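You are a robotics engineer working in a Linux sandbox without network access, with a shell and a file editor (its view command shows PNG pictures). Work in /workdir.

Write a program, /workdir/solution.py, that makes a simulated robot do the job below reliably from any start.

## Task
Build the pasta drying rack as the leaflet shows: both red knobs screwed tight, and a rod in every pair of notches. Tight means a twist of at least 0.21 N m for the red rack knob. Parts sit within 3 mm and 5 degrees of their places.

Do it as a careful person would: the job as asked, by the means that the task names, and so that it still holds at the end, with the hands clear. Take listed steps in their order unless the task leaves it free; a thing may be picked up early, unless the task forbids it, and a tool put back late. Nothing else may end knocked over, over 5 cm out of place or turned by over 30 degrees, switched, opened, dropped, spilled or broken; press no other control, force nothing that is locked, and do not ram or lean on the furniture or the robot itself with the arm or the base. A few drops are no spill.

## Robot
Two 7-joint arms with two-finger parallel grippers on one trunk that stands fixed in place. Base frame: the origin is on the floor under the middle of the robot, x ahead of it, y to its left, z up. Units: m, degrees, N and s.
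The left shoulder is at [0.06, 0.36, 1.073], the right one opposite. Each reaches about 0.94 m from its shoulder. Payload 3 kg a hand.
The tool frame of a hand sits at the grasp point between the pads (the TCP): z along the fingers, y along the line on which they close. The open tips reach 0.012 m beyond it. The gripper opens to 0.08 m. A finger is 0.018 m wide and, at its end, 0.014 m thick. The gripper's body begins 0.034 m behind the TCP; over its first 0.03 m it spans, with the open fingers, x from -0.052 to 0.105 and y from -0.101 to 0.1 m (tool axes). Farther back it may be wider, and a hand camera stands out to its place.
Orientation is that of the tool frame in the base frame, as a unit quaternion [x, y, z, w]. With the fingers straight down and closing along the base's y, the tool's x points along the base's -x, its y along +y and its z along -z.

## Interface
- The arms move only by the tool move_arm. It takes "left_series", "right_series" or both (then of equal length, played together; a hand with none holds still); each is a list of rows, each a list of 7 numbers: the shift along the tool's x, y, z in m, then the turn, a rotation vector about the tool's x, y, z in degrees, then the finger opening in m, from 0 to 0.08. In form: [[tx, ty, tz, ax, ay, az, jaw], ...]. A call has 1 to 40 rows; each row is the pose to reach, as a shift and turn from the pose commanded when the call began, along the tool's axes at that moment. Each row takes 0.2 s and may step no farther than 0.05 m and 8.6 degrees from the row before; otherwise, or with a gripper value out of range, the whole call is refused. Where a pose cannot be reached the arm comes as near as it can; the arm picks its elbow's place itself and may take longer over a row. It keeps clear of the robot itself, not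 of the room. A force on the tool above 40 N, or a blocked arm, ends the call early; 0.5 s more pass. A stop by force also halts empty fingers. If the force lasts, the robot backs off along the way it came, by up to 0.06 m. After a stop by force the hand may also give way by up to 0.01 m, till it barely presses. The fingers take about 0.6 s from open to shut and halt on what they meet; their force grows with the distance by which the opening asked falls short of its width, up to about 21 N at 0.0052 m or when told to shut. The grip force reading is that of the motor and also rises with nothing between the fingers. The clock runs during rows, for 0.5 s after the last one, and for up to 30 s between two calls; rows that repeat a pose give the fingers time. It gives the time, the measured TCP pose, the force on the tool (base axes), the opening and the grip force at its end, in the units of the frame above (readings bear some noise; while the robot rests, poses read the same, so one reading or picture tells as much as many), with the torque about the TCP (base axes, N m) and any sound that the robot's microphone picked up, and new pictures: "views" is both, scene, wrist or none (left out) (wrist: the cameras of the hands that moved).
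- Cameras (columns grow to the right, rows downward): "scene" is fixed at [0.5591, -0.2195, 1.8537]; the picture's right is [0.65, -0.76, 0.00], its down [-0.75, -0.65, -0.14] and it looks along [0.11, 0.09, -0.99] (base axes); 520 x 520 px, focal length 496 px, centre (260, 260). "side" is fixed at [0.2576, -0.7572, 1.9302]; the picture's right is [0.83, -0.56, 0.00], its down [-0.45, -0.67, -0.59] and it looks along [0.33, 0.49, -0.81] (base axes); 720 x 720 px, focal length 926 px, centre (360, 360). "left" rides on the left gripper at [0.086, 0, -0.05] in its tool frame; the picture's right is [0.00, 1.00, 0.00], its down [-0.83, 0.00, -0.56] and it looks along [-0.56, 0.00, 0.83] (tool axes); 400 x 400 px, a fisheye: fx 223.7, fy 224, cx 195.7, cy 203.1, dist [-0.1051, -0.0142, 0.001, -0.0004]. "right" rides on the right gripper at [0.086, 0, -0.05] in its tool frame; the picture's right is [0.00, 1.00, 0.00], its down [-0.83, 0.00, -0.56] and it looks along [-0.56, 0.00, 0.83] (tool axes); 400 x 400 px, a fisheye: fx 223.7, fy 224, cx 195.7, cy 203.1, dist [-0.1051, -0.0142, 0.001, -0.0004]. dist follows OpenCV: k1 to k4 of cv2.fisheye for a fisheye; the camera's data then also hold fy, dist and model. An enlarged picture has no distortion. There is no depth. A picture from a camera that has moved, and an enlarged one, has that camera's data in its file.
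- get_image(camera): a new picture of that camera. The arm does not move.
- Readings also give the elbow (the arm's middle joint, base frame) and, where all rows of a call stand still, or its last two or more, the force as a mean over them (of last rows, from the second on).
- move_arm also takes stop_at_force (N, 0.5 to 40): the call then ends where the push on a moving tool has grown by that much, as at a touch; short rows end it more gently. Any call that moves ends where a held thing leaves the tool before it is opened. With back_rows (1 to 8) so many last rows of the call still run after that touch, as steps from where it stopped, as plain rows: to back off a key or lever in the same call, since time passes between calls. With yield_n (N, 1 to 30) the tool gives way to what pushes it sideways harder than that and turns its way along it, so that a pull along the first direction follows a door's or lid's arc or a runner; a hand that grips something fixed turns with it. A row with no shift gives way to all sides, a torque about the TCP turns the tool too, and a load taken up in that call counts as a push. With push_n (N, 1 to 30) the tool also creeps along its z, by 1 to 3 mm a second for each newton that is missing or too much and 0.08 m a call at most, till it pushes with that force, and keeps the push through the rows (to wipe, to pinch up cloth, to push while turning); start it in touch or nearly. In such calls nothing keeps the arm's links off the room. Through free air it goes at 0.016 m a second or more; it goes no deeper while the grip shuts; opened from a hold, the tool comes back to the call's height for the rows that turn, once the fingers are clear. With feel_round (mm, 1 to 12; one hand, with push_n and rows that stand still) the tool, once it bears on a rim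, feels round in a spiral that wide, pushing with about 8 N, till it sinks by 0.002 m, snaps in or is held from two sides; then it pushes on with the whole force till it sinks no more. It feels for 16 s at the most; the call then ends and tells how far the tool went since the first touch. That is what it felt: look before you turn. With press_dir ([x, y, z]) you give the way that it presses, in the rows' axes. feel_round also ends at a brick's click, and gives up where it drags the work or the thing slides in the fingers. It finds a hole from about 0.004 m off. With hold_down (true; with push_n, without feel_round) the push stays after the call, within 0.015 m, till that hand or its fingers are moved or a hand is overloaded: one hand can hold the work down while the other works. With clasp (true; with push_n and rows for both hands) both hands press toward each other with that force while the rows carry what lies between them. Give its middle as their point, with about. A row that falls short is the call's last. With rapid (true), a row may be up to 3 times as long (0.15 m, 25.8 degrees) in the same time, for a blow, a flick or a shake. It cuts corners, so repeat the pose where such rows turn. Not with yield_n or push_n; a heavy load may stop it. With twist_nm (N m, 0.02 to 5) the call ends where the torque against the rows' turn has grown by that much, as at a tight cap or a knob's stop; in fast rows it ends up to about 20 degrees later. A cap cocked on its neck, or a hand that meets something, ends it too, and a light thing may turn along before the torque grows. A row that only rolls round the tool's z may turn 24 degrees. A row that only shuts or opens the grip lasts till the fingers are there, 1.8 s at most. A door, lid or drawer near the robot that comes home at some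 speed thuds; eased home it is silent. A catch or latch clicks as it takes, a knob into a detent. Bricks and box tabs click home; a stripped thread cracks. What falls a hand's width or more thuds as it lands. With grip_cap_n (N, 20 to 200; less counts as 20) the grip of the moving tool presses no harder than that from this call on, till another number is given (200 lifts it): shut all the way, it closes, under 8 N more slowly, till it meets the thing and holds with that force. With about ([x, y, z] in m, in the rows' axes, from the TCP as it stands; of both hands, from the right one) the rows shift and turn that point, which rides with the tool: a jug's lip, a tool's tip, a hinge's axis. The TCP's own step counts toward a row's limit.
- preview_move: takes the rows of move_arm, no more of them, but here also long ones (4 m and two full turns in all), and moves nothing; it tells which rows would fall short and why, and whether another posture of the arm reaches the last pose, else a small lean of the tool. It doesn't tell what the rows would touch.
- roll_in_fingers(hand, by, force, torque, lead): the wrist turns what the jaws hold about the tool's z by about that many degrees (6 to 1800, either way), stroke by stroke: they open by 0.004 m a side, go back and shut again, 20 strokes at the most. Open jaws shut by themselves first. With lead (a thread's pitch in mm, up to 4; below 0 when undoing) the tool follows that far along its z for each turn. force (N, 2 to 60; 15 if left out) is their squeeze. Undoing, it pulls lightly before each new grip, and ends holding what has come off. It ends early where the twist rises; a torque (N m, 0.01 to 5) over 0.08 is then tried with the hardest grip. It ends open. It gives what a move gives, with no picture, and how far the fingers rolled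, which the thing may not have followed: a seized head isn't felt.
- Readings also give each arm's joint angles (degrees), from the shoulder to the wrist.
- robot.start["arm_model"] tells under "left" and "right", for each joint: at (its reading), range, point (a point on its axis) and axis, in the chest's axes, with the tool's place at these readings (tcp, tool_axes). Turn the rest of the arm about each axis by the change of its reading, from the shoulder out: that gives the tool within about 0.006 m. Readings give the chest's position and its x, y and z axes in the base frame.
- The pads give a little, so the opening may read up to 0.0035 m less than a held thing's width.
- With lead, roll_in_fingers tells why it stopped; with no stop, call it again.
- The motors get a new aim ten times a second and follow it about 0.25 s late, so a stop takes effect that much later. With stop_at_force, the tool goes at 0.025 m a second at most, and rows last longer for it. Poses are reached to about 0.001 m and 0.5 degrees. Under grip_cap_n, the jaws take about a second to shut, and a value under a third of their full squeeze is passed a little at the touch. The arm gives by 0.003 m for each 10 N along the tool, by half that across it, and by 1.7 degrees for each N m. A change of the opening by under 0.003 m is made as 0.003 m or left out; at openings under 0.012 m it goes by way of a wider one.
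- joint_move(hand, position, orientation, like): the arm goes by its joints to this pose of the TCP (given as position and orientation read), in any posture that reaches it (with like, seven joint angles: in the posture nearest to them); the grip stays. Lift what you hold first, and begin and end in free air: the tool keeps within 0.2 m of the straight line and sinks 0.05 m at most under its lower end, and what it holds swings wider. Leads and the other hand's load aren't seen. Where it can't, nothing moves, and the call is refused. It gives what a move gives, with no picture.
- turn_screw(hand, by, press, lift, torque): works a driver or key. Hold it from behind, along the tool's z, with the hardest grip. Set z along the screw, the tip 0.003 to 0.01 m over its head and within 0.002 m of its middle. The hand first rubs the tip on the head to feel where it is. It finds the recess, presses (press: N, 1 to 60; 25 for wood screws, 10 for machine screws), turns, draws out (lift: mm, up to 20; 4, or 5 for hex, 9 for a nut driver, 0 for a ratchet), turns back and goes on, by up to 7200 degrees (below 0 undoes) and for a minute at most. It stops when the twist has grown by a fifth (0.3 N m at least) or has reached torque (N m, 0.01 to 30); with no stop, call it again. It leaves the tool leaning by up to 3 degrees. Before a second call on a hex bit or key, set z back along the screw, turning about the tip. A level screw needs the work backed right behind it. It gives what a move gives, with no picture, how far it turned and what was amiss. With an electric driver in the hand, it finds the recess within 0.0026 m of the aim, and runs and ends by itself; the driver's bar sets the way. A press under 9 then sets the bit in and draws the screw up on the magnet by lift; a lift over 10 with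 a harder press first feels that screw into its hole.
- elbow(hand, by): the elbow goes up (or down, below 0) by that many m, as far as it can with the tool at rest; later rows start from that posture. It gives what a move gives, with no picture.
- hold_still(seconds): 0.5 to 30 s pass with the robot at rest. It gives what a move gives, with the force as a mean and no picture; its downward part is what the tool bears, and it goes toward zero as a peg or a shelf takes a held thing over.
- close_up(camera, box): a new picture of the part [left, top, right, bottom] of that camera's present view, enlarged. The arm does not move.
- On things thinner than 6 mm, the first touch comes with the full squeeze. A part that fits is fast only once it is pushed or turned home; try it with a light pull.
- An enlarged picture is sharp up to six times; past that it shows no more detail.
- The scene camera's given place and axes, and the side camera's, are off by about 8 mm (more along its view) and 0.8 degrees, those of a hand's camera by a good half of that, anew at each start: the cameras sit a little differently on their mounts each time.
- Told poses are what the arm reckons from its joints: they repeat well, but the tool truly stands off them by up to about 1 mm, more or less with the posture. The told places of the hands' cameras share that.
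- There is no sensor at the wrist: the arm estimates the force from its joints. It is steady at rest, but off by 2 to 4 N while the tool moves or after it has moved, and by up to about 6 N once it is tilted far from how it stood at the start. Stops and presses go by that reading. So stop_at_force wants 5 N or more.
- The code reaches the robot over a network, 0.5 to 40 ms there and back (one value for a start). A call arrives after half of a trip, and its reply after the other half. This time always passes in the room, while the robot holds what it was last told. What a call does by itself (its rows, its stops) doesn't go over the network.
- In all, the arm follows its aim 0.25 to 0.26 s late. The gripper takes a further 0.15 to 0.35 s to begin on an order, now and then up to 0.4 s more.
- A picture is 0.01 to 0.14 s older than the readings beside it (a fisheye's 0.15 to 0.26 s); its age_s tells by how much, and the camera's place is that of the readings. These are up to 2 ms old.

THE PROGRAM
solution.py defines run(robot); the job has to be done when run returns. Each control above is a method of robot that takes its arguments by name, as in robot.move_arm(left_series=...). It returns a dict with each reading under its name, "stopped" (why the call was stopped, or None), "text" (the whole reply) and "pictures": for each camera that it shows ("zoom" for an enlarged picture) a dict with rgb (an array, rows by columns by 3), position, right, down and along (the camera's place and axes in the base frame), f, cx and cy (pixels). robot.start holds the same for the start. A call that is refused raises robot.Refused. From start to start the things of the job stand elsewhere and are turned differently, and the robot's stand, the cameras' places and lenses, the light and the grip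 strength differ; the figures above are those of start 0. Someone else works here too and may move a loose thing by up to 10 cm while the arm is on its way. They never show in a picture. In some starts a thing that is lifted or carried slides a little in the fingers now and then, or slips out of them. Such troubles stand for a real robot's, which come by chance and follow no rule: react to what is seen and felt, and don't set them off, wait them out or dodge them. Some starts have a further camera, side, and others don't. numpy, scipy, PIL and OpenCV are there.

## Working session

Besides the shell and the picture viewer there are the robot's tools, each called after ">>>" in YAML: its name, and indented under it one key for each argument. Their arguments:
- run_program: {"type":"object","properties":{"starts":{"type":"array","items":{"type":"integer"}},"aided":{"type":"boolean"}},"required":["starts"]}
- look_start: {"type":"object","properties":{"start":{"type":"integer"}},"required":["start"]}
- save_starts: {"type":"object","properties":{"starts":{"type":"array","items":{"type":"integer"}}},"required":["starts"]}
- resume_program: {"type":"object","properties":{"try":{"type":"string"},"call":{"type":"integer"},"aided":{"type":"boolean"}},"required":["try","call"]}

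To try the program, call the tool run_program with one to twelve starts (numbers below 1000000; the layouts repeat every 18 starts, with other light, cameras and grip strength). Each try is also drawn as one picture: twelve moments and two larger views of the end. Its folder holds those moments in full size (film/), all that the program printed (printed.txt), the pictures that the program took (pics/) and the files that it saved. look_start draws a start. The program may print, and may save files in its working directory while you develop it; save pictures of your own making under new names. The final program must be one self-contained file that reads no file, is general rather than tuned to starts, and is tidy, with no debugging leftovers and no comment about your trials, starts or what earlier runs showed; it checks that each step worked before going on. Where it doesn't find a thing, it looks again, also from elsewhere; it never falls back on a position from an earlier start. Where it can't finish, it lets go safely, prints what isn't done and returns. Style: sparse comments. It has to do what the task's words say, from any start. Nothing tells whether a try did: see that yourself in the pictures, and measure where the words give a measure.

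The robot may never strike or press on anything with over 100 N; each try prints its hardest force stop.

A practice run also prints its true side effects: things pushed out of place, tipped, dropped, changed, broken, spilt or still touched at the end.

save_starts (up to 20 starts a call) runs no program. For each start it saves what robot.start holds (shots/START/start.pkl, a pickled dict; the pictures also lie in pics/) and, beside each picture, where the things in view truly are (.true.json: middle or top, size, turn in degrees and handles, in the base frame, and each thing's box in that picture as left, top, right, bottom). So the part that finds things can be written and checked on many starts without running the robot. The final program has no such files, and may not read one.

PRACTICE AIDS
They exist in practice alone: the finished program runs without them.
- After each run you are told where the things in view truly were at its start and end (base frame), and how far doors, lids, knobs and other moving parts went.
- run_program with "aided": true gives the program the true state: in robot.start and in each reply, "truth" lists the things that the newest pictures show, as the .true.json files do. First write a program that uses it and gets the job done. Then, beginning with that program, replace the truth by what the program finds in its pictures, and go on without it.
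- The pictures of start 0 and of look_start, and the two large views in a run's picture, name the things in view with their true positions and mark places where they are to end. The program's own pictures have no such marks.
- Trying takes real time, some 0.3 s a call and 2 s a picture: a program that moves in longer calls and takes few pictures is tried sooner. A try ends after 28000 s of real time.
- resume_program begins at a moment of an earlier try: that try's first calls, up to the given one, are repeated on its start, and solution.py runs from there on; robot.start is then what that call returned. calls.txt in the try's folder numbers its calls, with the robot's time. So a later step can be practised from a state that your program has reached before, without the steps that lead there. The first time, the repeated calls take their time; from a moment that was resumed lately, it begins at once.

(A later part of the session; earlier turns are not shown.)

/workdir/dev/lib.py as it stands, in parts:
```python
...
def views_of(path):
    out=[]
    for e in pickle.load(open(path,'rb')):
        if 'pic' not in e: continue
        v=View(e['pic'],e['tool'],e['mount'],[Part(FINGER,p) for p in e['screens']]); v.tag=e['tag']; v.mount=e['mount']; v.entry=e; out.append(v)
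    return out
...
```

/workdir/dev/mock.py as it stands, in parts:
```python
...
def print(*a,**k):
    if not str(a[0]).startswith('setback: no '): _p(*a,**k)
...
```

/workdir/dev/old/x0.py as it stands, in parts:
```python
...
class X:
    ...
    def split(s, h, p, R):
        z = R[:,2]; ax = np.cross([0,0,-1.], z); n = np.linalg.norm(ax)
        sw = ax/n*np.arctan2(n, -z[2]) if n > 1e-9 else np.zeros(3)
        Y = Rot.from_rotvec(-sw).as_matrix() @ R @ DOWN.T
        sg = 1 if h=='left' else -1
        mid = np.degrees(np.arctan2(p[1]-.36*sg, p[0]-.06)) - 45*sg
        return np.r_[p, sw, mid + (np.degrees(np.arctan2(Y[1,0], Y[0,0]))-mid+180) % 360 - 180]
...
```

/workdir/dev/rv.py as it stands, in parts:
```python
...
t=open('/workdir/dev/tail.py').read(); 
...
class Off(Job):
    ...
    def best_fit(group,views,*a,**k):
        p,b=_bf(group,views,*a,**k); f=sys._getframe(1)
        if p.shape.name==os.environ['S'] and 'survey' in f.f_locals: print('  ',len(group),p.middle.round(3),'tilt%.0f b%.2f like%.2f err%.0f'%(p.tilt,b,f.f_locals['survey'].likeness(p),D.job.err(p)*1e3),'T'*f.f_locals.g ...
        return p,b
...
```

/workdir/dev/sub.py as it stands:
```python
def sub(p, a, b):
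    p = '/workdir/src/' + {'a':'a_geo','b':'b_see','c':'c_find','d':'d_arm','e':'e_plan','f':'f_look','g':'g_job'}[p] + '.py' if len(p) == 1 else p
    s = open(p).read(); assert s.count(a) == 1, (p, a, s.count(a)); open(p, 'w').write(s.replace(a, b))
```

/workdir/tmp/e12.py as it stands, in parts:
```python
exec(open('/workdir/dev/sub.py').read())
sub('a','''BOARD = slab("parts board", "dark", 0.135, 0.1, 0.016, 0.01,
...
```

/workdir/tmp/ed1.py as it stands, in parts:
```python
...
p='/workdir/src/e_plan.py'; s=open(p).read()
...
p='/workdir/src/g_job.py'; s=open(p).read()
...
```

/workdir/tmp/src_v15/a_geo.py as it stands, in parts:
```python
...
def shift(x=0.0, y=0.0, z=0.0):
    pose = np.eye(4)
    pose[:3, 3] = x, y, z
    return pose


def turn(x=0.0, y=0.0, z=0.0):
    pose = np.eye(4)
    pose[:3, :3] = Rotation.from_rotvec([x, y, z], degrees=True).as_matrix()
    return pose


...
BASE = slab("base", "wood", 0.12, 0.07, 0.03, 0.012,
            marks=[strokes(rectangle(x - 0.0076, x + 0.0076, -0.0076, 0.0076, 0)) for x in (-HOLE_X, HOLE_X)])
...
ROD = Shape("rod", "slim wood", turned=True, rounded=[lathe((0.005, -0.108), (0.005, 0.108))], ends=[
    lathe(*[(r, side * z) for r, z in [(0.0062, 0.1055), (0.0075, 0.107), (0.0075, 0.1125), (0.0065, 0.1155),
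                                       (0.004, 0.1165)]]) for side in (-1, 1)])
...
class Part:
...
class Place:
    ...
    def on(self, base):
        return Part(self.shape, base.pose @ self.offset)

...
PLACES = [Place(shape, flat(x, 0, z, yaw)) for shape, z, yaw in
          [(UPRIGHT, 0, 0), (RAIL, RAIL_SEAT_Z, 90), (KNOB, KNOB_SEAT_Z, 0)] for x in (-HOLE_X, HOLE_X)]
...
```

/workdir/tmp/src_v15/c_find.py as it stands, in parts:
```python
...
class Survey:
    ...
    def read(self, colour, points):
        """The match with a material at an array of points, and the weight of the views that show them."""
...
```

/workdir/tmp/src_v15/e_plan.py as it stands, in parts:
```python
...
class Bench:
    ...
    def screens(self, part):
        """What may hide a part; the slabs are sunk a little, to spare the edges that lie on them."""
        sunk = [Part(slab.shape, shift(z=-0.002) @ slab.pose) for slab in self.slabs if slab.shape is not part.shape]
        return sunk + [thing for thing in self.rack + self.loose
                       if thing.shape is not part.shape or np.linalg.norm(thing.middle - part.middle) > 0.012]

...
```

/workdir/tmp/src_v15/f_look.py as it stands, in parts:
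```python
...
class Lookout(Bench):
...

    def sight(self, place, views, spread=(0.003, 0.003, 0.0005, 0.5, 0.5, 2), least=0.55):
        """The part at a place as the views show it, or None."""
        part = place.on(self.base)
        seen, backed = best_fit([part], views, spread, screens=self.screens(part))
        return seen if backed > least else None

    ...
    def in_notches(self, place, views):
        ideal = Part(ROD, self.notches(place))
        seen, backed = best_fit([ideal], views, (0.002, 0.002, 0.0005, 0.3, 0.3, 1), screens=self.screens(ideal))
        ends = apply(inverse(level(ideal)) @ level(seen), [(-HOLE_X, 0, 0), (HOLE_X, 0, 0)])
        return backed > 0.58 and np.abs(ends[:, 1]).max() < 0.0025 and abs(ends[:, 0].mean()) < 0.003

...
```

```bash
cd /workdir; L=runs/054_start127/log.txt; grep -n "^==" $L | grep -v "advance" | cut -c1-90 | sed -n 1,200p | awk 'NR>14 && NR<50'; n=$(grep -n "SETBACK in mount a rod missed" $L | head -1 | cut -d: -f1); sed -n $((n-34)),$((n))p $L | grep -v "LOOK\|hold L\|hold R" | cut -c1-175
```

```text
714:== screw call 401 real 842 ['place5']
803:== square call 478 real 1107 ['place2']
855:== square call 518 real 1183 ['place3']
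896:== mount call 549 real 1232 ['place6']
937:== mount call 577 real 1269 ['place7']
971:== mount call 601 real 1301 ['place8']
1005:== mount call 625 real 1333 ['place9']
1043:== mount call 652 real 1370 ['place10']
1075:== mount call 673 real 1400 ['place11']
1107:== SETBACK in mount a rod missed its notches
1110:== let_go call 694 real 1430 []
1111:== review call 694 real 1430 []
1137:== inspect_rack call 716 real 1453 []
1182:== mount call 722 real 1463 ['place12']
1190:== SETBACK in mount a rail is not where it was
1193:== let_go call 726 real 1470 []
1194:== review call 726 real 1470 []
1220:== inspect_rack call 748 real 1492 []
1265:== mount call 754 real 1503 ['place12']
1308:== mount call 782 real 1545 ['place13']
1324:== SETBACK in mount stopped in row 8 (right hand): the held thing left the tool; the 
1327:== let_go call 793 real 1559 []
1330:== review call 795 real 1562 []
1356:== inspect_rack call 817 real 1587 []
1576:== mount call 848 real 1665 ['place13']
1579:== let_go call 848 real 1665 []
1582:== review call 850 real 1670 []
1608:== inspect_rack call 872 real 1696 []
1839:== mount call 904 real 1770 ['place13']
1842:== let_go call 904 real 1770 []
1843:== review call 904 real 1770 []
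1870:== inspect_rack call 927 real 1796 []
2096:== mount call 958 real 1872 ['place13']
2099:== let_go call 958 real 1872 []
2102:== review call 960 real 1874 []
   FIT rod [89] in_notches 0.77 mid [0.657  0.1024 0.9346] yaw93.1 tilt90.0 moved [ 0.9  0.5  0.   0.  -0.   0.1] err [-1.   0.4 -0.4] true yaw -177.0 tilt 90
== advance call 673 real 1400 []
== mount call 673 real 1400 ['place11']
674 t1101 move R 13 travel<clamp<take<fill  [ 0.8007 -0.2554  0.835 ] yaw79.8 sl8 F [0.9, -0.3, 0.1] T [-0.15, 0.17, 0.07] gap 0.0146 0.1 q 23 50 -18 81 16 43 -79
   FIT rod [90] confirm 0.97 mid [ 0.813  -0.2279  0.7603] yaw79.6 tilt90.2 moved [-2.1 -0.7  0.2 -0.1  0.  -0.4] err [ 0.  -0.9  0.3] true yaw 170.0 tilt 90
677 t1103 move R 4 settle<clamp<take<fill  [ 0.8042 -0.2566  0.7938] yaw79.9 sl8 F [0.8, 0.8, 0.7] T [-0.27, 0.23, -0.04] gap 0.0146 0.0 q 21 55 -17 79 17 40 -79
678 t1104 move R 2 settle<clamp<take<fill  [ 0.8025 -0.2564  0.7926] yaw79.3 sl8 F [1.4, 0.9, 1.7] T [-0.05, 0.29, 0.09] gap 0.0146 0.0 q 21 55 -17 79 17 40 -79
679 t1105 move R 2 settle<clamp<take<fill  [ 0.8041 -0.256   0.7938] yaw79.3 sl7 F [2.1, 1.0, 0.2] T [-0.16, 0.28, -0.03] gap 0.0146 0.1 q 21 55 -16 79 17 40 -79
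680 t1106 move R 2 settle<clamp<take<fill  [ 0.8032 -0.2569  0.7925] yaw79.9 sl8 F [1.9, -1.5, 0.2] T [0.11, 0.28, -0.01] gap 0.0146 0.0 q 21 55 -17 80 17 39 -79
681 t1108 move R 6 clamp<take<fill {'stop_at_force': 10} [ 0.8067 -0.2567  0.7653] yaw79.5 sl7 F [-0.3, 0.7, 1.3] T [-0.17, 0.21, 0.11] gap 0.0146 0.0 q 20 59 -16 76 17 39 -79
682 t1109 move R 1 grip<clamp<take<fill  [ 0.8066 -0.2569  0.7651] yaw79.6 sl7 F [0.5, 0.4, 1.8] T [-0.14, 0.2, 0.13] gap 0.0089 30.0 q 20 59 -16 76 17 39 -79
683 t1110 move R 4 take<fill  [ 0.8068 -0.2572  0.7999] yaw79.5 sl7 F [1.9, 1.5, -0.9] T [-0.34, 0.26, -0.2] gap 0.0089 30.4 q 22 55 -18 78 18 42 -79
684 t1115 move R 19 travel<carry<set_rod<fill  [0.629  0.0711 0.9698] yaw93.0 sl38 F [0.6, 1.7, -0.6] T [-0.29, 0.14, 0.1] gap 0.0086 29.5 q 74 31 -39 110 -17 15 -33
   FIT rod [91] check_load 0.86 mid [0.6295 0.1008 0.9678] yaw93.3 tilt89.1 moved [ 0.3 -0.3 -1.8  0.  -0.9  0.3] err [-0.5 -1.2  1.8] true yaw 4.0 tilt 90
   FIT rod [91, 92] check_load 0.87 mid [0.6295 0.1008 0.968 ] yaw93.3 tilt89.0 moved [-0.  -0.1 -0.1 -0.  -0.1  0.1] err [-0.5 -1.2  2. ] true yaw 4.0 tilt 90
   FIT rail [91, 92] check_target 0.82 mid [0.6926 0.0125 0.9302] yaw-176.0 tilt0.7 moved [ 1.9  0.3  1.8 -0.   0.5 -0.7] err [-0.4 -0.5  1.2] true yaw -86.0 tilt 2
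688 t1117 move R 3 settle<bring<set_rod<fill  [0.6313 0.0712 0.9512] yaw92.7 sl37 F [0.9, 2.1, -0.3] T [-0.41, 0.21, -0.12] gap 0.0086 29.7 q 73 34 -39 109 -17 15 -32
689 t1119 move R 5 lower<set_rod<fill {'stop_at_force': 6} [0.6308 0.0714 0.9424] yaw92.7 sl37 F [1.1, 0.7, 0.4] T [-0.16, 0.24, 0.03] gap 0.0086 30.1 q 73 35 -38 109 -17 14 -
   >> stopped in row 5 (right hand): the force on the tool changed by as much as was asked; the commanded pose now lies on the row's line, as far along as the tool got
   STOPPED: stopped in row 5 (right hand): the force on the tool changed by as much as was asked; the commanded pose now lies on the row's line, as far along as the tool got
690 t1120 move R 1 grip<withdraw<release<set_rod  [0.6309 0.0715 0.9424] yaw92.8 sl37 F [1.1, 1.0, 0.7] T [-0.18, 0.23, 0.01] gap 0.0146 0.0 q 73 35 -38 109 -17 14 -31
691 t1122 move R 7 withdraw<release<set_rod<fill  [0.5888 0.0709 0.9973] yaw92.8 sl37 F [0.7, 0.3, 0.7] T [-0.11, 0.16, -0.02] gap 0.0146 0.2 q 83 25 -45 115 -23 19 -27
692 t1125 move R 10 travel<rack_view<measure_rails<set_rod  [0.6426 0.1203 1.1066] yaw150.1 sl34 F [0.8, 2.1, 0.1] T [-0.39, 0.14, -0.25] gap 0.0799 0.0 q 65 35 -26 71 -19 66 
   FIT base [93] rack_view 0.80 mid [0.6789 0.103  0.7551] yaw93.9 tilt0.0 moved [-2.6  0.6  0.   0.   0.   1.2] err [-3.1  0.   0.1] true yaw 93.0 tilt 0
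   FIT rail [93] sight 0.74 mid [0.6911 0.0129 0.9291] yaw-175.5 tilt0.1 moved [ 6.  -0.3 -0.  -0.1  0.1  0.7] err [-0.9 -0.1  0.1] true yaw -86.0 tilt 2
   FIT rail [93] sight 0.55 mid [0.6727 0.1932 0.9291] yaw-178.1 tilt0.1 moved [-0.1  0.4 -0.   0.   0.1 -2. ] err [-11.3   0.2   0.1] true yaw -89.0 tilt 2
   FIT rod [93] in_notches 0.41 mid [0.6246 0.1    0.9347] yaw95.0 tilt90.0 moved [-1.4  0.1  0.  -0.  -0.  -0.8] err [-7.4 -1.  -1.3] true yaw 3.0 tilt 90
== SETBACK in mount a rod missed its notches
```

```bash
cd /workdir; L=runs/054_start127/log.txt; sed -n 803,1105p $L | grep "FIT rail\|FIT base\|^== [sm]" | sed -E 's/ +/ /g; s/FIT //; s/moved \[[^]]*\]//' | cut -c1-135 | head -48; for r in runs/054_start1{15,25,26,28,29} runs/052_*; do echo $r $(grep "FIT rail.*\(sight\|check_target\)" $r/log.txt | awk '$(NF-1)=="tilt" && $5>0.6 {print $NF}' | sort | uniq -c | tr -s ' \n' ' '); done
```

```text
== square call 478 real 1107 ['place2']
 base [58] rack_view 0.92 mid [0.6824 0.1025 0.7551] yaw93.2 tilt0.0  err [0.4 0.5 0.1] true yaw 93.0 tilt 0
 rail [58] sight 0.87 mid [0.6871 0.0125 0.9291] yaw-173.8 tilt0.1  err [ 0.1 -0.5 0.1] true yaw -84.0 tilt 0
 base [59] rack_view 0.92 mid [0.6819 0.1026 0.7551] yaw93.2 tilt0.0  err [-0.1 0.6 0.1] true yaw 93.0 tilt 0
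 rail [59] sight 0.88 mid [0.6871 0.0125 0.929 ] yaw-175.6 tilt0.1  err [-0.9 -0.5 0. ] true yaw -86.0 tilt 0
 base [60] rack_view 0.91 mid [0.6817 0.1028 0.7551] yaw93.2 tilt0.0  err [-0.3 0.8 0.1] true yaw 93.0 tilt 0
 rail [60] sight 0.85 mid [0.6871 0.0124 0.929 ] yaw-174.3 tilt0.1  err [-0.9 -0.6 0. ] true yaw -84.0 tilt 0
 base [61] rack_view 0.91 mid [0.6816 0.1031 0.7551] yaw92.9 tilt0.0  err [-0.4 0.1 0.1] true yaw 93.0 tilt 0
 rail [61] sight 0.88 mid [0.686 0.013 0.9289] yaw-175.9 tilt0.1  err [-1. 0. -0.1] true yaw -86.0 tilt 0
 base [62] rack_view 0.91 mid [0.6818 0.1031 0.7551] yaw92.8 tilt0.0  err [-0.2 0.1 0.1] true yaw 93.0 tilt 0
 rail [62] sight 0.86 mid [0.6865 0.0129 0.929 ] yaw-176.8 tilt0.1  err [-0.5 -0.1 -0. ] true yaw -87.0 tilt 0
== square call 518 real 1183 ['place3']
 base [63] rack_view 0.91 mid [0.6824 0.103 0.7551] yaw93.2 tilt0.0  err [ 0.4 -0. 0.1] true yaw 93.0 tilt 0
 rail [63] sight 0.84 mid [0.6772 0.1928 0.9291] yaw-177.8 tilt0.1  err [ 0.2 -0.2 0.1] true yaw -88.0 tilt 0
 base [64] rack_view 0.88 mid [0.6811 0.1026 0.7551] yaw93.2 tilt0.0  err [-0.9 -0.4 0.1] true yaw 93.0 tilt 0
 rail [64] sight 0.85 mid [0.6765 0.192 0.9291] yaw-177.9 tilt0.1  err [-0.5 -1. 0.1] true yaw -88.0 tilt 0
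 base [65] rack_view 0.91 mid [0.6811 0.1021 0.7551] yaw93.2 tilt0.0  err [-0.9 -0.9 0.1] true yaw 93.0 tilt 0
 rail [65] sight 0.87 mid [0.6768 0.1924 0.9292] yaw-178.4 tilt0.1  err [-0.2 -0.6 0.2] true yaw -88.0 tilt 0
 base [66] rack_view 0.90 mid [0.6808 0.1017 0.7551] yaw93.2 tilt0.0  err [-1.2 -1.3 0.1] true yaw 93.0 tilt 0
 rail [66] sight 0.86 mid [0.6764 0.1923 0.9291] yaw-177.8 tilt0.1  err [-0.6 -0.7 0.1] true yaw -88.0 tilt 0
== mount call 549 real 1232 ['place6']
 base [67] rack_view 0.80 mid [0.6817 0.1017 0.7551] yaw92.8 tilt0.0  err [-0.3 -1.3 0.1] true yaw 93.0 tilt 0
 rail [67] sight 0.89 mid [0.6864 0.0128 0.929 ] yaw-176.9 tilt0.1  err [-0.6 -0.2 0. ] true yaw -87.0 tilt 0
 rail [67] sight 0.80 mid [0.6776 0.1927 0.9291] yaw-178.0 tilt0.1  err [ 0.6 -0.3 0.1] true yaw -88.0 tilt 0
 rail [69, 70] check_target 0.92 mid [0.6865 0.0131 0.9286] yaw-176.9 tilt0.1  err [-0.5 0.1 -0.4] true yaw -87.0 tilt 0
 base [71] rack_view 0.88 mid [0.6814 0.1023 0.7551] yaw92.9 tilt0.0  err [-0.6 -0.7 0.1] true yaw 93.0 tilt 0
 rail [71] sight 0.88 mid [0.6864 0.0128 0.929 ] yaw-176.8 tilt0.1  err [-0.6 -0.2 -0. ] true yaw -87.0 tilt 0
 rail [71] sight 0.77 mid [0.6772 0.193 0.9291] yaw-177.8 tilt0.1  err [ 0.2 -0. 0.1] true yaw -88.0 tilt 0
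== mount call 577 real 1269 ['place7']
 rail [73, 74] check_target 0.90 mid [0.6865 0.013 0.9287] yaw-176.8 tilt0.0  err [-0.5 -0. -0.3] true yaw -87.0 tilt 0
 base [75] rack_view 0.90 mid [0.681 0.102 0.7551] yaw92.8 tilt0.0  err [-1. -1. 0.1] true yaw 93.0 tilt 0
 rail [75] sight 0.85 mid [0.6893 0.0127 0.9291] yaw-176.4 tilt0.2  err [-0.7 -0.3 0.1] true yaw -87.0 tilt 1
 rail [75] sight 0.81 mid [0.6809 0.1932 0.9291] yaw-178.9 tilt0.2  err [-0.1 0.2 0.1] true yaw -88.0 tilt 1
== mount call 601 real 1301 ['place8']
 rail [77, 78] check_target 0.91 mid [0.69 0.013 0.9282] yaw-176.8 tilt0.8  err [ 0. 0. -0.8] true yaw -87.0 tilt 1
 base [79] rack_view 0.88 mid [0.6816 0.1022 0.7551] yaw92.8 tilt0.0  err [-0.4 -0.8 0.1] true yaw 93.0 tilt 0
 rail [79] sight 0.82 mid [0.6904 0.0126 0.9291] yaw-176.1 tilt0.2  err [-0.6 -0.4 0.1] true yaw -86.0 tilt 2
 rail [79] sight 0.82 mid [0.6813 0.1932 0.9291] yaw-179.0 tilt0.2  err [0.3 0.2 0.1] true yaw -88.0 tilt 1
== mount call 625 real 1333 ['place9']
 rail [82, 83] check_target 0.85 mid [0.6911 0.0134 0.9274] yaw-176.5 tilt0.7  err [ 0.1 0.4 -1.6] true yaw -86.0 tilt 2
 base [84] rack_view 0.73 mid [0.6817 0.1021 0.7551] yaw92.7 tilt0.0  err [-0.3 -0.9 0.1] true yaw 93.0 tilt 0
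 rail [84] sight 0.75 mid [0.6916 0.0132 0.9291] yaw-175.4 tilt0.3  err [-1.4 0.2 0.1] true yaw -86.0 tilt 2
 rail [84] sight 0.76 mid [0.6828 0.1939 0.9291] yaw-179.9 tilt0.2  err [-0.2 0.9 0.1] true yaw -89.0 tilt 2
== mount call 652 real 1370 ['place10']
 rail [87, 88] check_target 0.74 mid [0.692 0.0123 0.93 ] yaw-176.2 tilt0.6  err [-1. -0.7 1. ] true yaw -86.0 tilt 2
 base [89] rack_view 0.77 mid [0.6815 0.1024 0.7551] yaw92.7 tilt0.0  err [-0.5 -0.6 0.1] true yaw 93.0 tilt 0
 rail [89] sight 0.75 mid [0.6908 0.0128 0.929 ] yaw-175.4 tilt0.2  err [-2.2 -0.2 -0. ] true yaw -86.0 tilt 2
 rail [89] sight 0.69 mid [0.6813 0.1936 0.929 ] yaw-179.7 tilt0.1  err [-1.7 0.6 -0. ] true yaw -89.0 tilt 2
runs/054_start115 48 0
runs/054_start125 25 0 7 1 2 2
runs/054_start126 40 0
runs/054_start128 32 0 5 1
runs/054_start129 36 0 1 1
runs/052_start106 30 0 5 1
runs/052_start107 42 0 5 1
runs/052_start110
runs/052_start121 35 0 2 1 7 2
```

```bash
cd /workdir; L=runs/054_start127/log.txt; sed -n 1265,1325p $L | grep "FIT\|lower\|travel<carry\|left the" | sed -E 's/ +/ /g; s/FIT //; s/T \[.*//' | cut -c1-150; grep "LOOK.*rack_view" $L | tail -7 | cut -c1-30 | tr '\n' ' '; grep -n "def make_rail" -A14 src/a_geo.py
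```

```text
 base [113] rack_view 0.68 mid [0.6814 0.1023 0.7552] yaw93.1 tilt0.0 moved [-1. -0.1 0. 0. -0. 0. ] err [-0.6 -0.7 0.2] true yaw 93.0 tilt 0
 rail [113] sight 0.73 mid [0.6898 0.0124 0.9291] yaw-175.9 tilt0.1 moved [ 3.6 -0. -0.1 0. -0.1 1.1] err [-2.2 -0.6 0.1] true yaw -86.0 tilt 2
 rail [113] sight 0.60 mid [0.6733 0.1936 0.9292] yaw-180.0 tilt0.1 moved [-3.3 1.5 0. 0. 0.1 -3. ] err [-10.7 0.6 0.2] true yaw -89.0 tilt 2
 rod [114] confirm 0.94 mid [ 0.8423 -0.233 0.7605] yaw79.8 tilt90.3 moved [-1.1 0.5 0.2 -0.1 0. 0.2] err [ 0.3 -1. 0.5] true yaw -10.0 tilt 90
769 t1247 move R 20 travel<carry<set_rod<fill [0.6013 0.0701 0.97 ] yaw94.7 sl37 F [1.4, 2.0, 0.4] 
 rod [115] check_load 0.83 mid [0.6017 0.0998 0.9666] yaw94.7 tilt89.6 moved [ 0.4 -0. -0.4 -0. -0. 0.1] err [-0.3 -0.2 0.6] true yaw 6.0 tilt 91
 rod [115, 116] check_load 0.84 mid [0.6019 0.0998 0.9667] yaw94.6 tilt89.6 moved [-0. -0.1 0.1 0. 0. 0.1] err [-0.1 -0.2 0.7] true yaw 6.0 tilt 91
 rail [115, 116] check_target 0.78 mid [0.6922 0.0122 0.931 ] yaw-176.3 tilt0.4 moved [ 2.5 0.4 2.5 -0. 0.5 -0.4] err [ 0.2 -0.8 2. ] true yaw -86.0 t
777 t1254 move R 5 lower<set_rod<fill {'stop_at_force': 6} [0.6019 0.0709 0.9496] yaw95.4 sl38 F [1.8, 1.4, -0.4] 
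 base [117] rack_view 0.83 mid [0.6819 0.1023 0.7552] yaw92.9 tilt0.0 moved [ 0.5 0. 0. -0. 0. -0.2] err [-0.1 -0.7 0.2] true yaw 93.0 tilt 0
 rail [117] sight 0.77 mid [0.6861 0.0128 0.9291] yaw-175.9 tilt0.0 moved [-0.3 0.4 -0.1 -0. 0. 1.2] err [-0.9 -0.2 0.1] true yaw -86.0 tilt 0
 rail [117] sight 0.70 mid [0.6762 0.1932 0.9292] yaw-178.9 tilt0.1 moved [-1.1 1. -0. 0. -0. -1.8] err [-0.8 0.2 0.2] true yaw -89.0 tilt 0
 rod [117] in_notches 0.88 mid [0.6002 0.0994 0.9346] yaw92.9 tilt90.0 moved [ 0.9 0.1 -0. -0. -0. -0.3] err [-0.8 0.4 -0.4] true yaw -1.0 tilt 89
 rod [118] confirm 0.93 mid [ 0.8714 -0.2384 0.7604] yaw79.6 tilt90.2 moved [-1.3 0.5 0.2 0. 0. 0.1] err [-0.6 -0.4 0.4] true yaw 170.0 tilt 90
793 t1276 move R 20 travel<carry<set_rod<fill [ 0.8658 -0.2008 0.9949] yaw79.4 sl15 F [0.5, 0.3, -2.3] 
 >> stopped in row 8 (right hand): the held thing left the tool; the commanded pose is now the measured one
 STOPPED: stopped in row 8 (right hand): the held thing left the tool; the commanded pose is now the measured one
== SETBACK in mount stopped in row 8 (right hand): the held thing left the tool; the commanded pose is now the measured one
== SETBACK in advance stopped in row 8 (right hand): the held thing left the tool; the commanded pose is now the measured one
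782 LOOK 117 rack_view<measure 820 LOOK 126 rack_view<inspect 875 LOOK 143 rack_view<inspect 930 LOOK 160 rack_view<inspect 985 LOOK 177 rack_view<inspect 1028 LOOK 190 rack_view<inspec 1086 LOOK 208 rack_view<inspec 208:def make_rail():
209-    half_x, half_y, floor = 0.1218, 0.0128, 0.0095
210-    ends = [-half_x] + [x + side * 0.007 for x in NOTCH_X for side in (-1, 1)] + [half_x]
211-    teeth = list(zip(ends[::2], ends[1::2]))
212-    curve = [(-0.007, RAIL_Z), (-0.0054, 0.0131), (-0.003, 0.0102), (0, floor)]
213-    curve += [(-x, z) for x, z in curve[-2::-1]]
214-    lines = [strokes(rectangle(a, b, -half_y, half_y, RAIL_Z)) for a, b in teeth]
215-    lines += [strokes([(x + u, y, z) for u, z in curve], False) for x in NOTCH_X for y in (-half_y, half_y)]
216-    lines += [strokes(rectangle(-half_x, half_x, -half_y, half_y, 0))]
217-    lines += [[[(x, y, 0), (x, y, RAIL_Z)]] for x in (-half_x, half_x) for y in (-half_y, half_y)]
218-    pieces = [block((a, -half_y, 0), (b, half_y, RAIL_Z)) for a, b in teeth]
219-    pieces += [block((-half_x, -half_y, 0), (half_x, half_y, floor))]
220-    return Shape("rail", "brown", sharp=pieces, lines=lines,
221-                 marks=[strokes(rectangle(-0.0075, 0.0075, -0.0075, 0.0075, z)) for z in (0, RAIL_Z)])
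222-
```

```bash
cd /workdir; grep -n "^def best_fit" -A22 src/b_see.py; grep -n "^class Place" -A16 src/a_geo.py; cat tmp/o1.txt | grep -v "missing {} off \[\]" | head
```

```text
151:def best_fit(guesses, views, spread, frame=None, screens=(), enough=1.0):
152-    """The fit that is borne out best, out of those from several guesses; frame may be a function of the guess."""
153-    fits = []
154-    for guess in guesses:
155-        try:
156-            fits.append(fit(guess, views, spread, frame(guess) if callable(frame) else frame, screens))
157-        except Setback:
158-            fits.append((guess, 0.0))
159-        if fits[-1][1] >= enough:
160-            break
161-    return max(fits, key=lambda found: found[1])
162-
163-
164-def slid(part):
165-    """The part, and for a rod or upright the same shifted along its length."""
166-    slides = (0, 0.012, -0.012, 0.024, -0.024) if part.shape.ends else (0,)
167-    return [Part(part.shape, part.pose @ shift(z=slide)) for slide in slides]
168-
169-
170-def sight_planes(part, view, spread):
171-    """Points on a part's edges, in its frame, and the planes of sight that hold them, in the camera's frame."""
172-    part, _ = fit(part, [view], spread)
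173-    edges = Edges(part, [view], 0.0012, ())
327:class Place:
328-    """Where a part belongs, in the frame of the rack's base."""
329-
330-    def __init__(self, shape, offset):
331-        self.shape, self.offset = shape, offset
332-
333-    def on(self, base):
334-        return Part(self.shape, base.pose @ self.offset)
335-
336-    def beside(self, shape):
337-        """The place of that shape at the same end of the base."""
338-        return next(other for other in PLACES if other.shape is shape and other.offset[0, 3] == self.offset[0, 3])
339-
340-
341-PLACES = [Place(shape, flat(x, 0, z, yaw)) for shape, z, yaw in
342-          [(UPRIGHT, 0, 0), (RAIL, RAIL_SEAT_Z, 90), (KNOB, KNOB_SEAT_Z, 0)] for x in (-HOLE_X, HOLE_X)]
343-PLACES += [Place(ROD, shift(0, y, RAIL_SEAT_Z + ROD_Z) @ turn(y=90)) for y in NOTCH_X]
042_35 83 29s  strays0 upr!157@0.72,0.43 upr~11 | missing {} off ['upr11']
042_35 137 29s  strays0 upr!56@0.77,0.32 upr~11 | missing {} off ['upr11']
042_35 207 30s  strays0 upr~12 upr!180@0.73,0.44 upr~3 | missing {} off ['upr12']
042_35 463 28s  strays0 | missing {'rail': 1} off []
042_35 554 18s  strays0 | missing {'rail': 1} off []
042_35 610 28s  strays0 | missing {'rail': 1} off []
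042_35 646 26s  strays0 rai!280@0.67,-0.27 | missing {'rail': 1} off []
042_35 690 25s  strays0 | missing {'rail': 1} off []
042_35 726 26s  strays0 | missing {'rail': 1} off []
042_35 770 22s  strays0 | missing {'rail': 1} off []
```

```bash
cd /workdir; python - <<'E'
exec(open('/workdir/dev/sub.py').read())
sub('a','''    def on(self, base):
        return Part(self.shape, base.pose @ self.offset)
''','''    def on(self, base, lean=0.0):
        return Part(self.shape, base.pose @ turn(x=lean) @ self.offset)
''')
sub('f','''        """The part at a place as the views show it, or None."""
        part = place.on(self.base)
        seen, backed = best_fit([part], views, spread, screens=self.screens(part))
''','''        """The part at a place as the views show it, or None; rods on one side may make the rack lean."""
        leans = (0, 1.2, -1.2, 2.4, -2.4) if any(one.shape is ROD for one in self.filled) else (0,)
        guesses = [place.on(self.base, lean) for lean in leans]
        seen, backed = best_fit(guesses, views, spread, screens=self.screens(guesses[0]), enough=0.86)
''')
E
cat > tmp/t4.py <<'E'
src=open('/workdir/dev/rv.py').read().split("if os.environ.get('S')")[0]; exec(src)
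for run in sys.argv[1:]:
  V=views_of(f'runs/{run}/log.pkl')
  for i,v in enumerate(V):
    if 'rack_view<measure' not in v.tag: continue
    T=v.entry['truth']; F=v.entry['fits']; job=Off.__new__(Off); job.board=job.tray=None; job.loose=[]
    job.base=Part(BASE,[p for n,p0,p,b in F if n=='base'][0]); rods=[np.array(t['centre']) for t in T if t['name']=='drying rod']
    job.filled=PLACES[:6]+[p for p in PLACES[6:] if any(np.linalg.norm(p.on(job.base).middle-r)<.012 for r in rods)]
    t0=time.time(); R=[job.sight(p,[v]) for p in PLACES[2:4]]; rails=[np.array(t['centre']) for t in T if 'rail' in t['name']]
    job.rails=R; e=[min(np.linalg.norm(r.middle-c) for c in rails)*1e3 if r else -1 for r in R]
    print(run[-3:],i,len(job.filled)-6,'err %.1f %.1f'%tuple(e),'tilt',[round(float(r.tilt),1) for r in R if r],''.join('+-'[not job.in_notches(p,[v])] for p in job.filled[6:]) if all(R) else '','%.1fs'%(time.time()-t0))
E
timeout 500 python tmp/t4.py 054_start127 054_start125
```

```text
127 67 0 err 0.6 0.7 tilt [0.1, 0.1]  0.1s
127 71 1 err 0.7 0.3 tilt [0.1, 0.1] + 0.3s
127 75 2 err 0.5 0.3 tilt [1.2, 0.2] ++ 0.4s
127 79 3 err 0.5 0.5 tilt [2.3, 0.2] +++ 0.6s
127 84 4 err 1.1 0.9 tilt [1.3, 1.3] ++++ 0.6s
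127 89 5 err 1.2 0.6 tilt [1.3, 2.4] +++++ 0.8s
127 93 6 err 0.3 0.7 tilt [1.3, 2.4] ++++++ 0.8s
127 103 6 err 2.4 2.3 tilt [1.1, 1.2] ++++++ 0.6s
127 113 6 err 1.4 0.6 tilt [1.2, 2.4] ++++++ 0.6s
127 117 7 err 1.4 2.3 tilt [2.4, 2.5] +++++++ 0.7s
125 48 0 err 0.5 1.7 tilt [0.1, 0.1]  0.1s
125 52 1 err 0.9 1.2 tilt [0.1, 0.1] + 0.3s
125 56 2 err 0.5 1.4 tilt [1.1, 0.1] ++ 0.3s
125 60 3 err 0.8 1.4 tilt [1.2, 0.1] +++ 0.3s
125 64 4 err 0.3 1.3 tilt [0.1, 0.2] ++++ 0.4s
125 69 5 err 1.1 1.4 tilt [1.3, 0.1] +++++ 0.5s
125 73 6 err 1.5 1.2 tilt [1.2, 0.1] ++++++ 0.6s
125 78 7 err 0.4 2.3 tilt [1.2, 1.2] +++++++ 0.7s
125 82 8 err 0.5 2.6 tilt [1.2, 1.2] ++++++++ 0.7s
```

```bash
cd /workdir; python - <<'E'
exec(open('/workdir/dev/sub.py').read())
sub('f','''    def sight(self, place, views, spread=(0.003, 0.003, 0.0005, 0.5, 0.5, 2), least=0.55):''','''    def sight(self, place, views, spread=(0.002, 0.0015, 0.0005, 1.5, 0.3, 2), least=0.55):''')
sub('f','''        leans = (0, 1.2, -1.2, 2.4, -2.4) if any(one.shape is ROD for one in self.filled) else (0,)
        guesses = [place.on(self.base, lean) for lean in leans]
        seen, backed = best_fit(guesses, views, spread, screens=self.screens(guesses[0]), enough=0.86)
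''','''        leans = (0, 1.2, -1.2, 2.4, -2.4) if any(one.shape is ROD for one in self.filled) else (0,)
        guesses, foot = [place.on(self.base, lean) for lean in leans], self.base.pose @ shift(x=place.offset[0, 3])
        seen, backed = best_fit(guesses, views, spread, foot, self.screens(guesses[0]), enough=0.86)
''')
E
timeout 500 python tmp/t4.py 054_start127 054_start125 052_start121 | cut -c1-60 | paste - - ; grep -n "^def fit" -A30 src/b_see.py
```

```text
127 67 0 err 0.6 0.7 tilt [0.1, 0.1]  0.1s	127 71 1 err 0.7 0.3 tilt [0.1, 0.2] + 0.3s
127 75 2 err 0.5 0.1 tilt [1.3, 1.3] ++ 0.3s	127 79 3 err 0.5 0.6 tilt [1.8, 1.1] +++ 0.6s
127 84 4 err 0.8 0.9 tilt [2.3, 1.9] ++++ 0.6s	127 89 5 err 1.1 0.5 tilt [1.9, 1.9] +++++ 0.7s
127 93 6 err 0.1 11.4 tilt [2.2, 0.2] ------ 0.8s	127 103 6 err 2.6 1.5 tilt [1.2, 2.3] ++++++ 0.6s
127 113 6 err 1.5 0.9 tilt [1.4, 2.1] ++++++ 0.7s	127 117 7 err 0.4 1.9 tilt [0.4, 0.8] +++++++ 0.7s
125 48 0 err 0.6 1.7 tilt [0.3, 0.1]  0.1s	125 52 1 err 0.9 1.1 tilt [0.1, 0.1] + 0.3s
125 56 2 err 1.0 1.4 tilt [0.3, 0.1] ++ 0.3s	125 60 3 err 0.7 1.3 tilt [1.4, 0.5] +++ 0.4s
125 64 4 err 0.5 1.2 tilt [2.0, 0.7] ++++ 0.4s	125 69 5 err 1.3 1.3 tilt [1.9, 0.7] +++++ 0.5s
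125 73 6 err 1.3 1.2 tilt [0.6, 0.1] ++++++ 0.5s	125 78 7 err 0.3 1.3 tilt [0.5, 0.2] +++++++ 0.7s
125 82 8 err 0.4 2.6 tilt [0.5, 0.7] ++++++++ 0.8s	121 126 0 err 0.9 1.1 tilt [0.1, 0.0]  0.1s
121 130 1 err 1.0 0.7 tilt [0.1, 0.0] + 0.5s	121 141 1 err 1.4 0.7 tilt [0.1, 0.3] + 0.5s
121 145 2 err 1.7 0.7 tilt [0.3, 0.3] ++ 0.5s	121 149 3 err 1.1 1.2 tilt [1.4, 1.3] +++ 0.6s
121 153 4 err 1.0 1.4 tilt [1.7, 1.7] ++++ 0.7s	121 157 5 err 2.0 1.5 tilt [1.1, 2.1] +--++ 0.7s
121 161 6 err 1.5 1.1 tilt [0.8, 0.1] ++++++ 0.6s	121 165 7 err 1.9 0.5 tilt [0.5, 0.1] +++++++ 0.7s
121 170 8 err 3.2 1.4 tilt [0.7, 0.7] ++++++++ 0.7s	
120:def fit(part, views, spread, frame=None, screens=()):
121-    """The part as the views show it, and the share of its edges that they bear out.
122-
123-    spread tells how far it may be off: three shifts and three turns in frame, by default
124-    the base's axes at the part's middle.
125-    """
126-    frame = shift(*part.middle) if frame is None else frame
127-    spread, moved = np.maximum(spread, [1e-5] * 3 + [1e-3] * 3), np.zeros(6)
128-    edges = Edges(part, views, 0.001, screens)
129-    fine = max(0.0007, 2.5 * np.median(edges.pixel))
130-    reach = 3 * np.percentile(np.linalg.norm(edges.slopes(frame) * spread, axis=1), 85)
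131-    stages = [(search_step, reach / 2.5 ** i) for i in range(5) if reach / 2.5 ** i > fine]
132-    placed = part
133-    for step, width in stages + [(settle_step, 1.4 * fine), (settle_step, fine), (settle_step, fine)]:
134-        edges = Edges(placed, views, width, screens)
135-        moved = moved + step(edges, edges.slopes(shift(*frame[:3, :3] @ moved[:3]) @ frame), spread, moved)
136-        placed = Part(part.shape, frame @ twist(moved) @ inverse(frame) @ part.pose)
137-    return placed, backing(placed, views, screens)
138-
139-
140-def backing(part, views, screens=()):
141-    """The share of a part's edges that the views bear out; a bar's ends have to be borne out too."""
142-    edges = Edges(part, views, 0.001, screens)
143-    edges = Edges(part, views, max(0.001, 3 * np.median(edges.pixel)), screens)
144-    offsets, clear = edges.peaks()
145-    hits = clear * (np.abs(offsets) < np.maximum(0.0004, edges.pixel))
146-    if part.shape.ends and edges.marks.sum() > 12:
147-        return min(hits.mean(), hits[edges.marks].mean() + 0.2)
148-    return hits.mean()
149-
150-
```

```bash
cd /workdir && ls src tmp | head -80 && wc -l src/*.py && diff -r tmp/src_v15 src; cat tmp/t4.py
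```

```text
src:
a_geo.py
b_see.py
c_find.py
d_arm.py
e_plan.py
f_look.py
g_job.py

tmp:
a.png
a0.png
a1.png
all.txt
b.png
b1.py
c.png
c1.py
c2.py
c3.py
c4.py
cases.pkl
cases.py
dbg_up.py
e1.py
e10.py
e11.py
e12.py
e2.py
e3.py
e4.py
e5.py
e6.py
e7.py
e8.py
e9.py
ed.py
ed1.py
expo.py
expo_old.py
f1.py
gap.py
gv.py
insp.py
lib_old.py
m1.py
m1.txt
m2.py
m2.txt
m3.py
m4.py
m5.py
m6.py
m7.py
mk1.txt
mk2.txt
mont.py
o1.txt
o2.txt
r1.txt
r106.py
r2.txt
rel.py
scenes0.png
scenes1.png
sheet.py
sol_exp.py
src_v0
src_v1
src_v10
src_v11
src_v12
src_v13
src_v14
src_v15
src_v2
src_v3
src_v4
src_v5
src_v6
   345 src/a_geo.py
   202 src/b_see.py
   199 src/c_find.py
   204 src/d_arm.py
   447 src/e_plan.py
   339 src/f_look.py
   479 src/g_job.py
  2215 total
diff -r tmp/src_v15/a_geo.py src/a_geo.py
333,334c333,334
<     def on(self, base):
<         return Part(self.shape, base.pose @ self.offset)
---
>     def on(self, base, lean=0.0):
>         return Part(self.shape, base.pose @ turn(x=lean) @ self.offset)
diff -r tmp/src_v15/f_look.py src/f_look.py
297,300c297,301
<     def sight(self, place, views, spread=(0.003, 0.003, 0.0005, 0.5, 0.5, 2), least=0.55):
<         """The part at a place as the views show it, or None."""
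<         part = place.on(self.base)
<         seen, backed = best_fit([part], views, spread, screens=self.screens(part))
---
>     def sight(self, place, views, spread=(0.002, 0.0015, 0.0005, 1.5, 0.3, 2), least=0.55):
>         """The part at a place as the views show it, or None; rods on one side may make the rack lean."""
>         leans = (0, 1.2, -1.2, 2.4, -2.4) if any(one.shape is ROD for one in self.filled) else (0,)
>         guesses, foot = [place.on(self.base, lean) for lean in leans], self.base.pose @ shift(x=place.offset[0, 3])
>         seen, backed = best_fit(guesses, views, spread, foot, self.screens(guesses[0]), enough=0.86)
src=open('/workdir/dev/rv.py').read().split("if os.environ.get('S')")[0]; exec(src)
for run in sys.argv[1:]:
  V=views_of(f'runs/{run}/log.pkl')
  for i,v in enumerate(V):
    if 'rack_view<measure' not in v.tag: continue
    T=v.entry['truth']; F=v.entry['fits']; job=Off.__new__(Off); job.board=job.tray=None; job.loose=[]
    job.base=Part(BASE,[p for n,p0,p,b in F if n=='base'][0]); rods=[np.array(t['centre']) for t in T if t['name']=='drying rod']
    job.filled=PLACES[:6]+[p for p in PLACES[6:] if any(np.linalg.norm(p.on(job.base).middle-r)<.012 for r in rods)]
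    t0=time.time(); R=[job.sight(p,[v]) for p in PLACES[2:4]]; rails=[np.array(t['centre']) for t in T if 'rail' in t['name']]
    job.rails=R; e=[min(np.linalg.norm(r.middle-c) for c in rails)*1e3 if r else -1 for r in R]
    print(run[-3:],i,len(job.filled)-6,'err %.1f %.1f'%tuple(e),'tilt',[round(float(r.tilt),1) for r in R if r],''.join('+-'[not job.in_notches(p,[v])] for p in job.filled[6:]) if all(R) else '','%.1fs'%(time.time()-t0))
```

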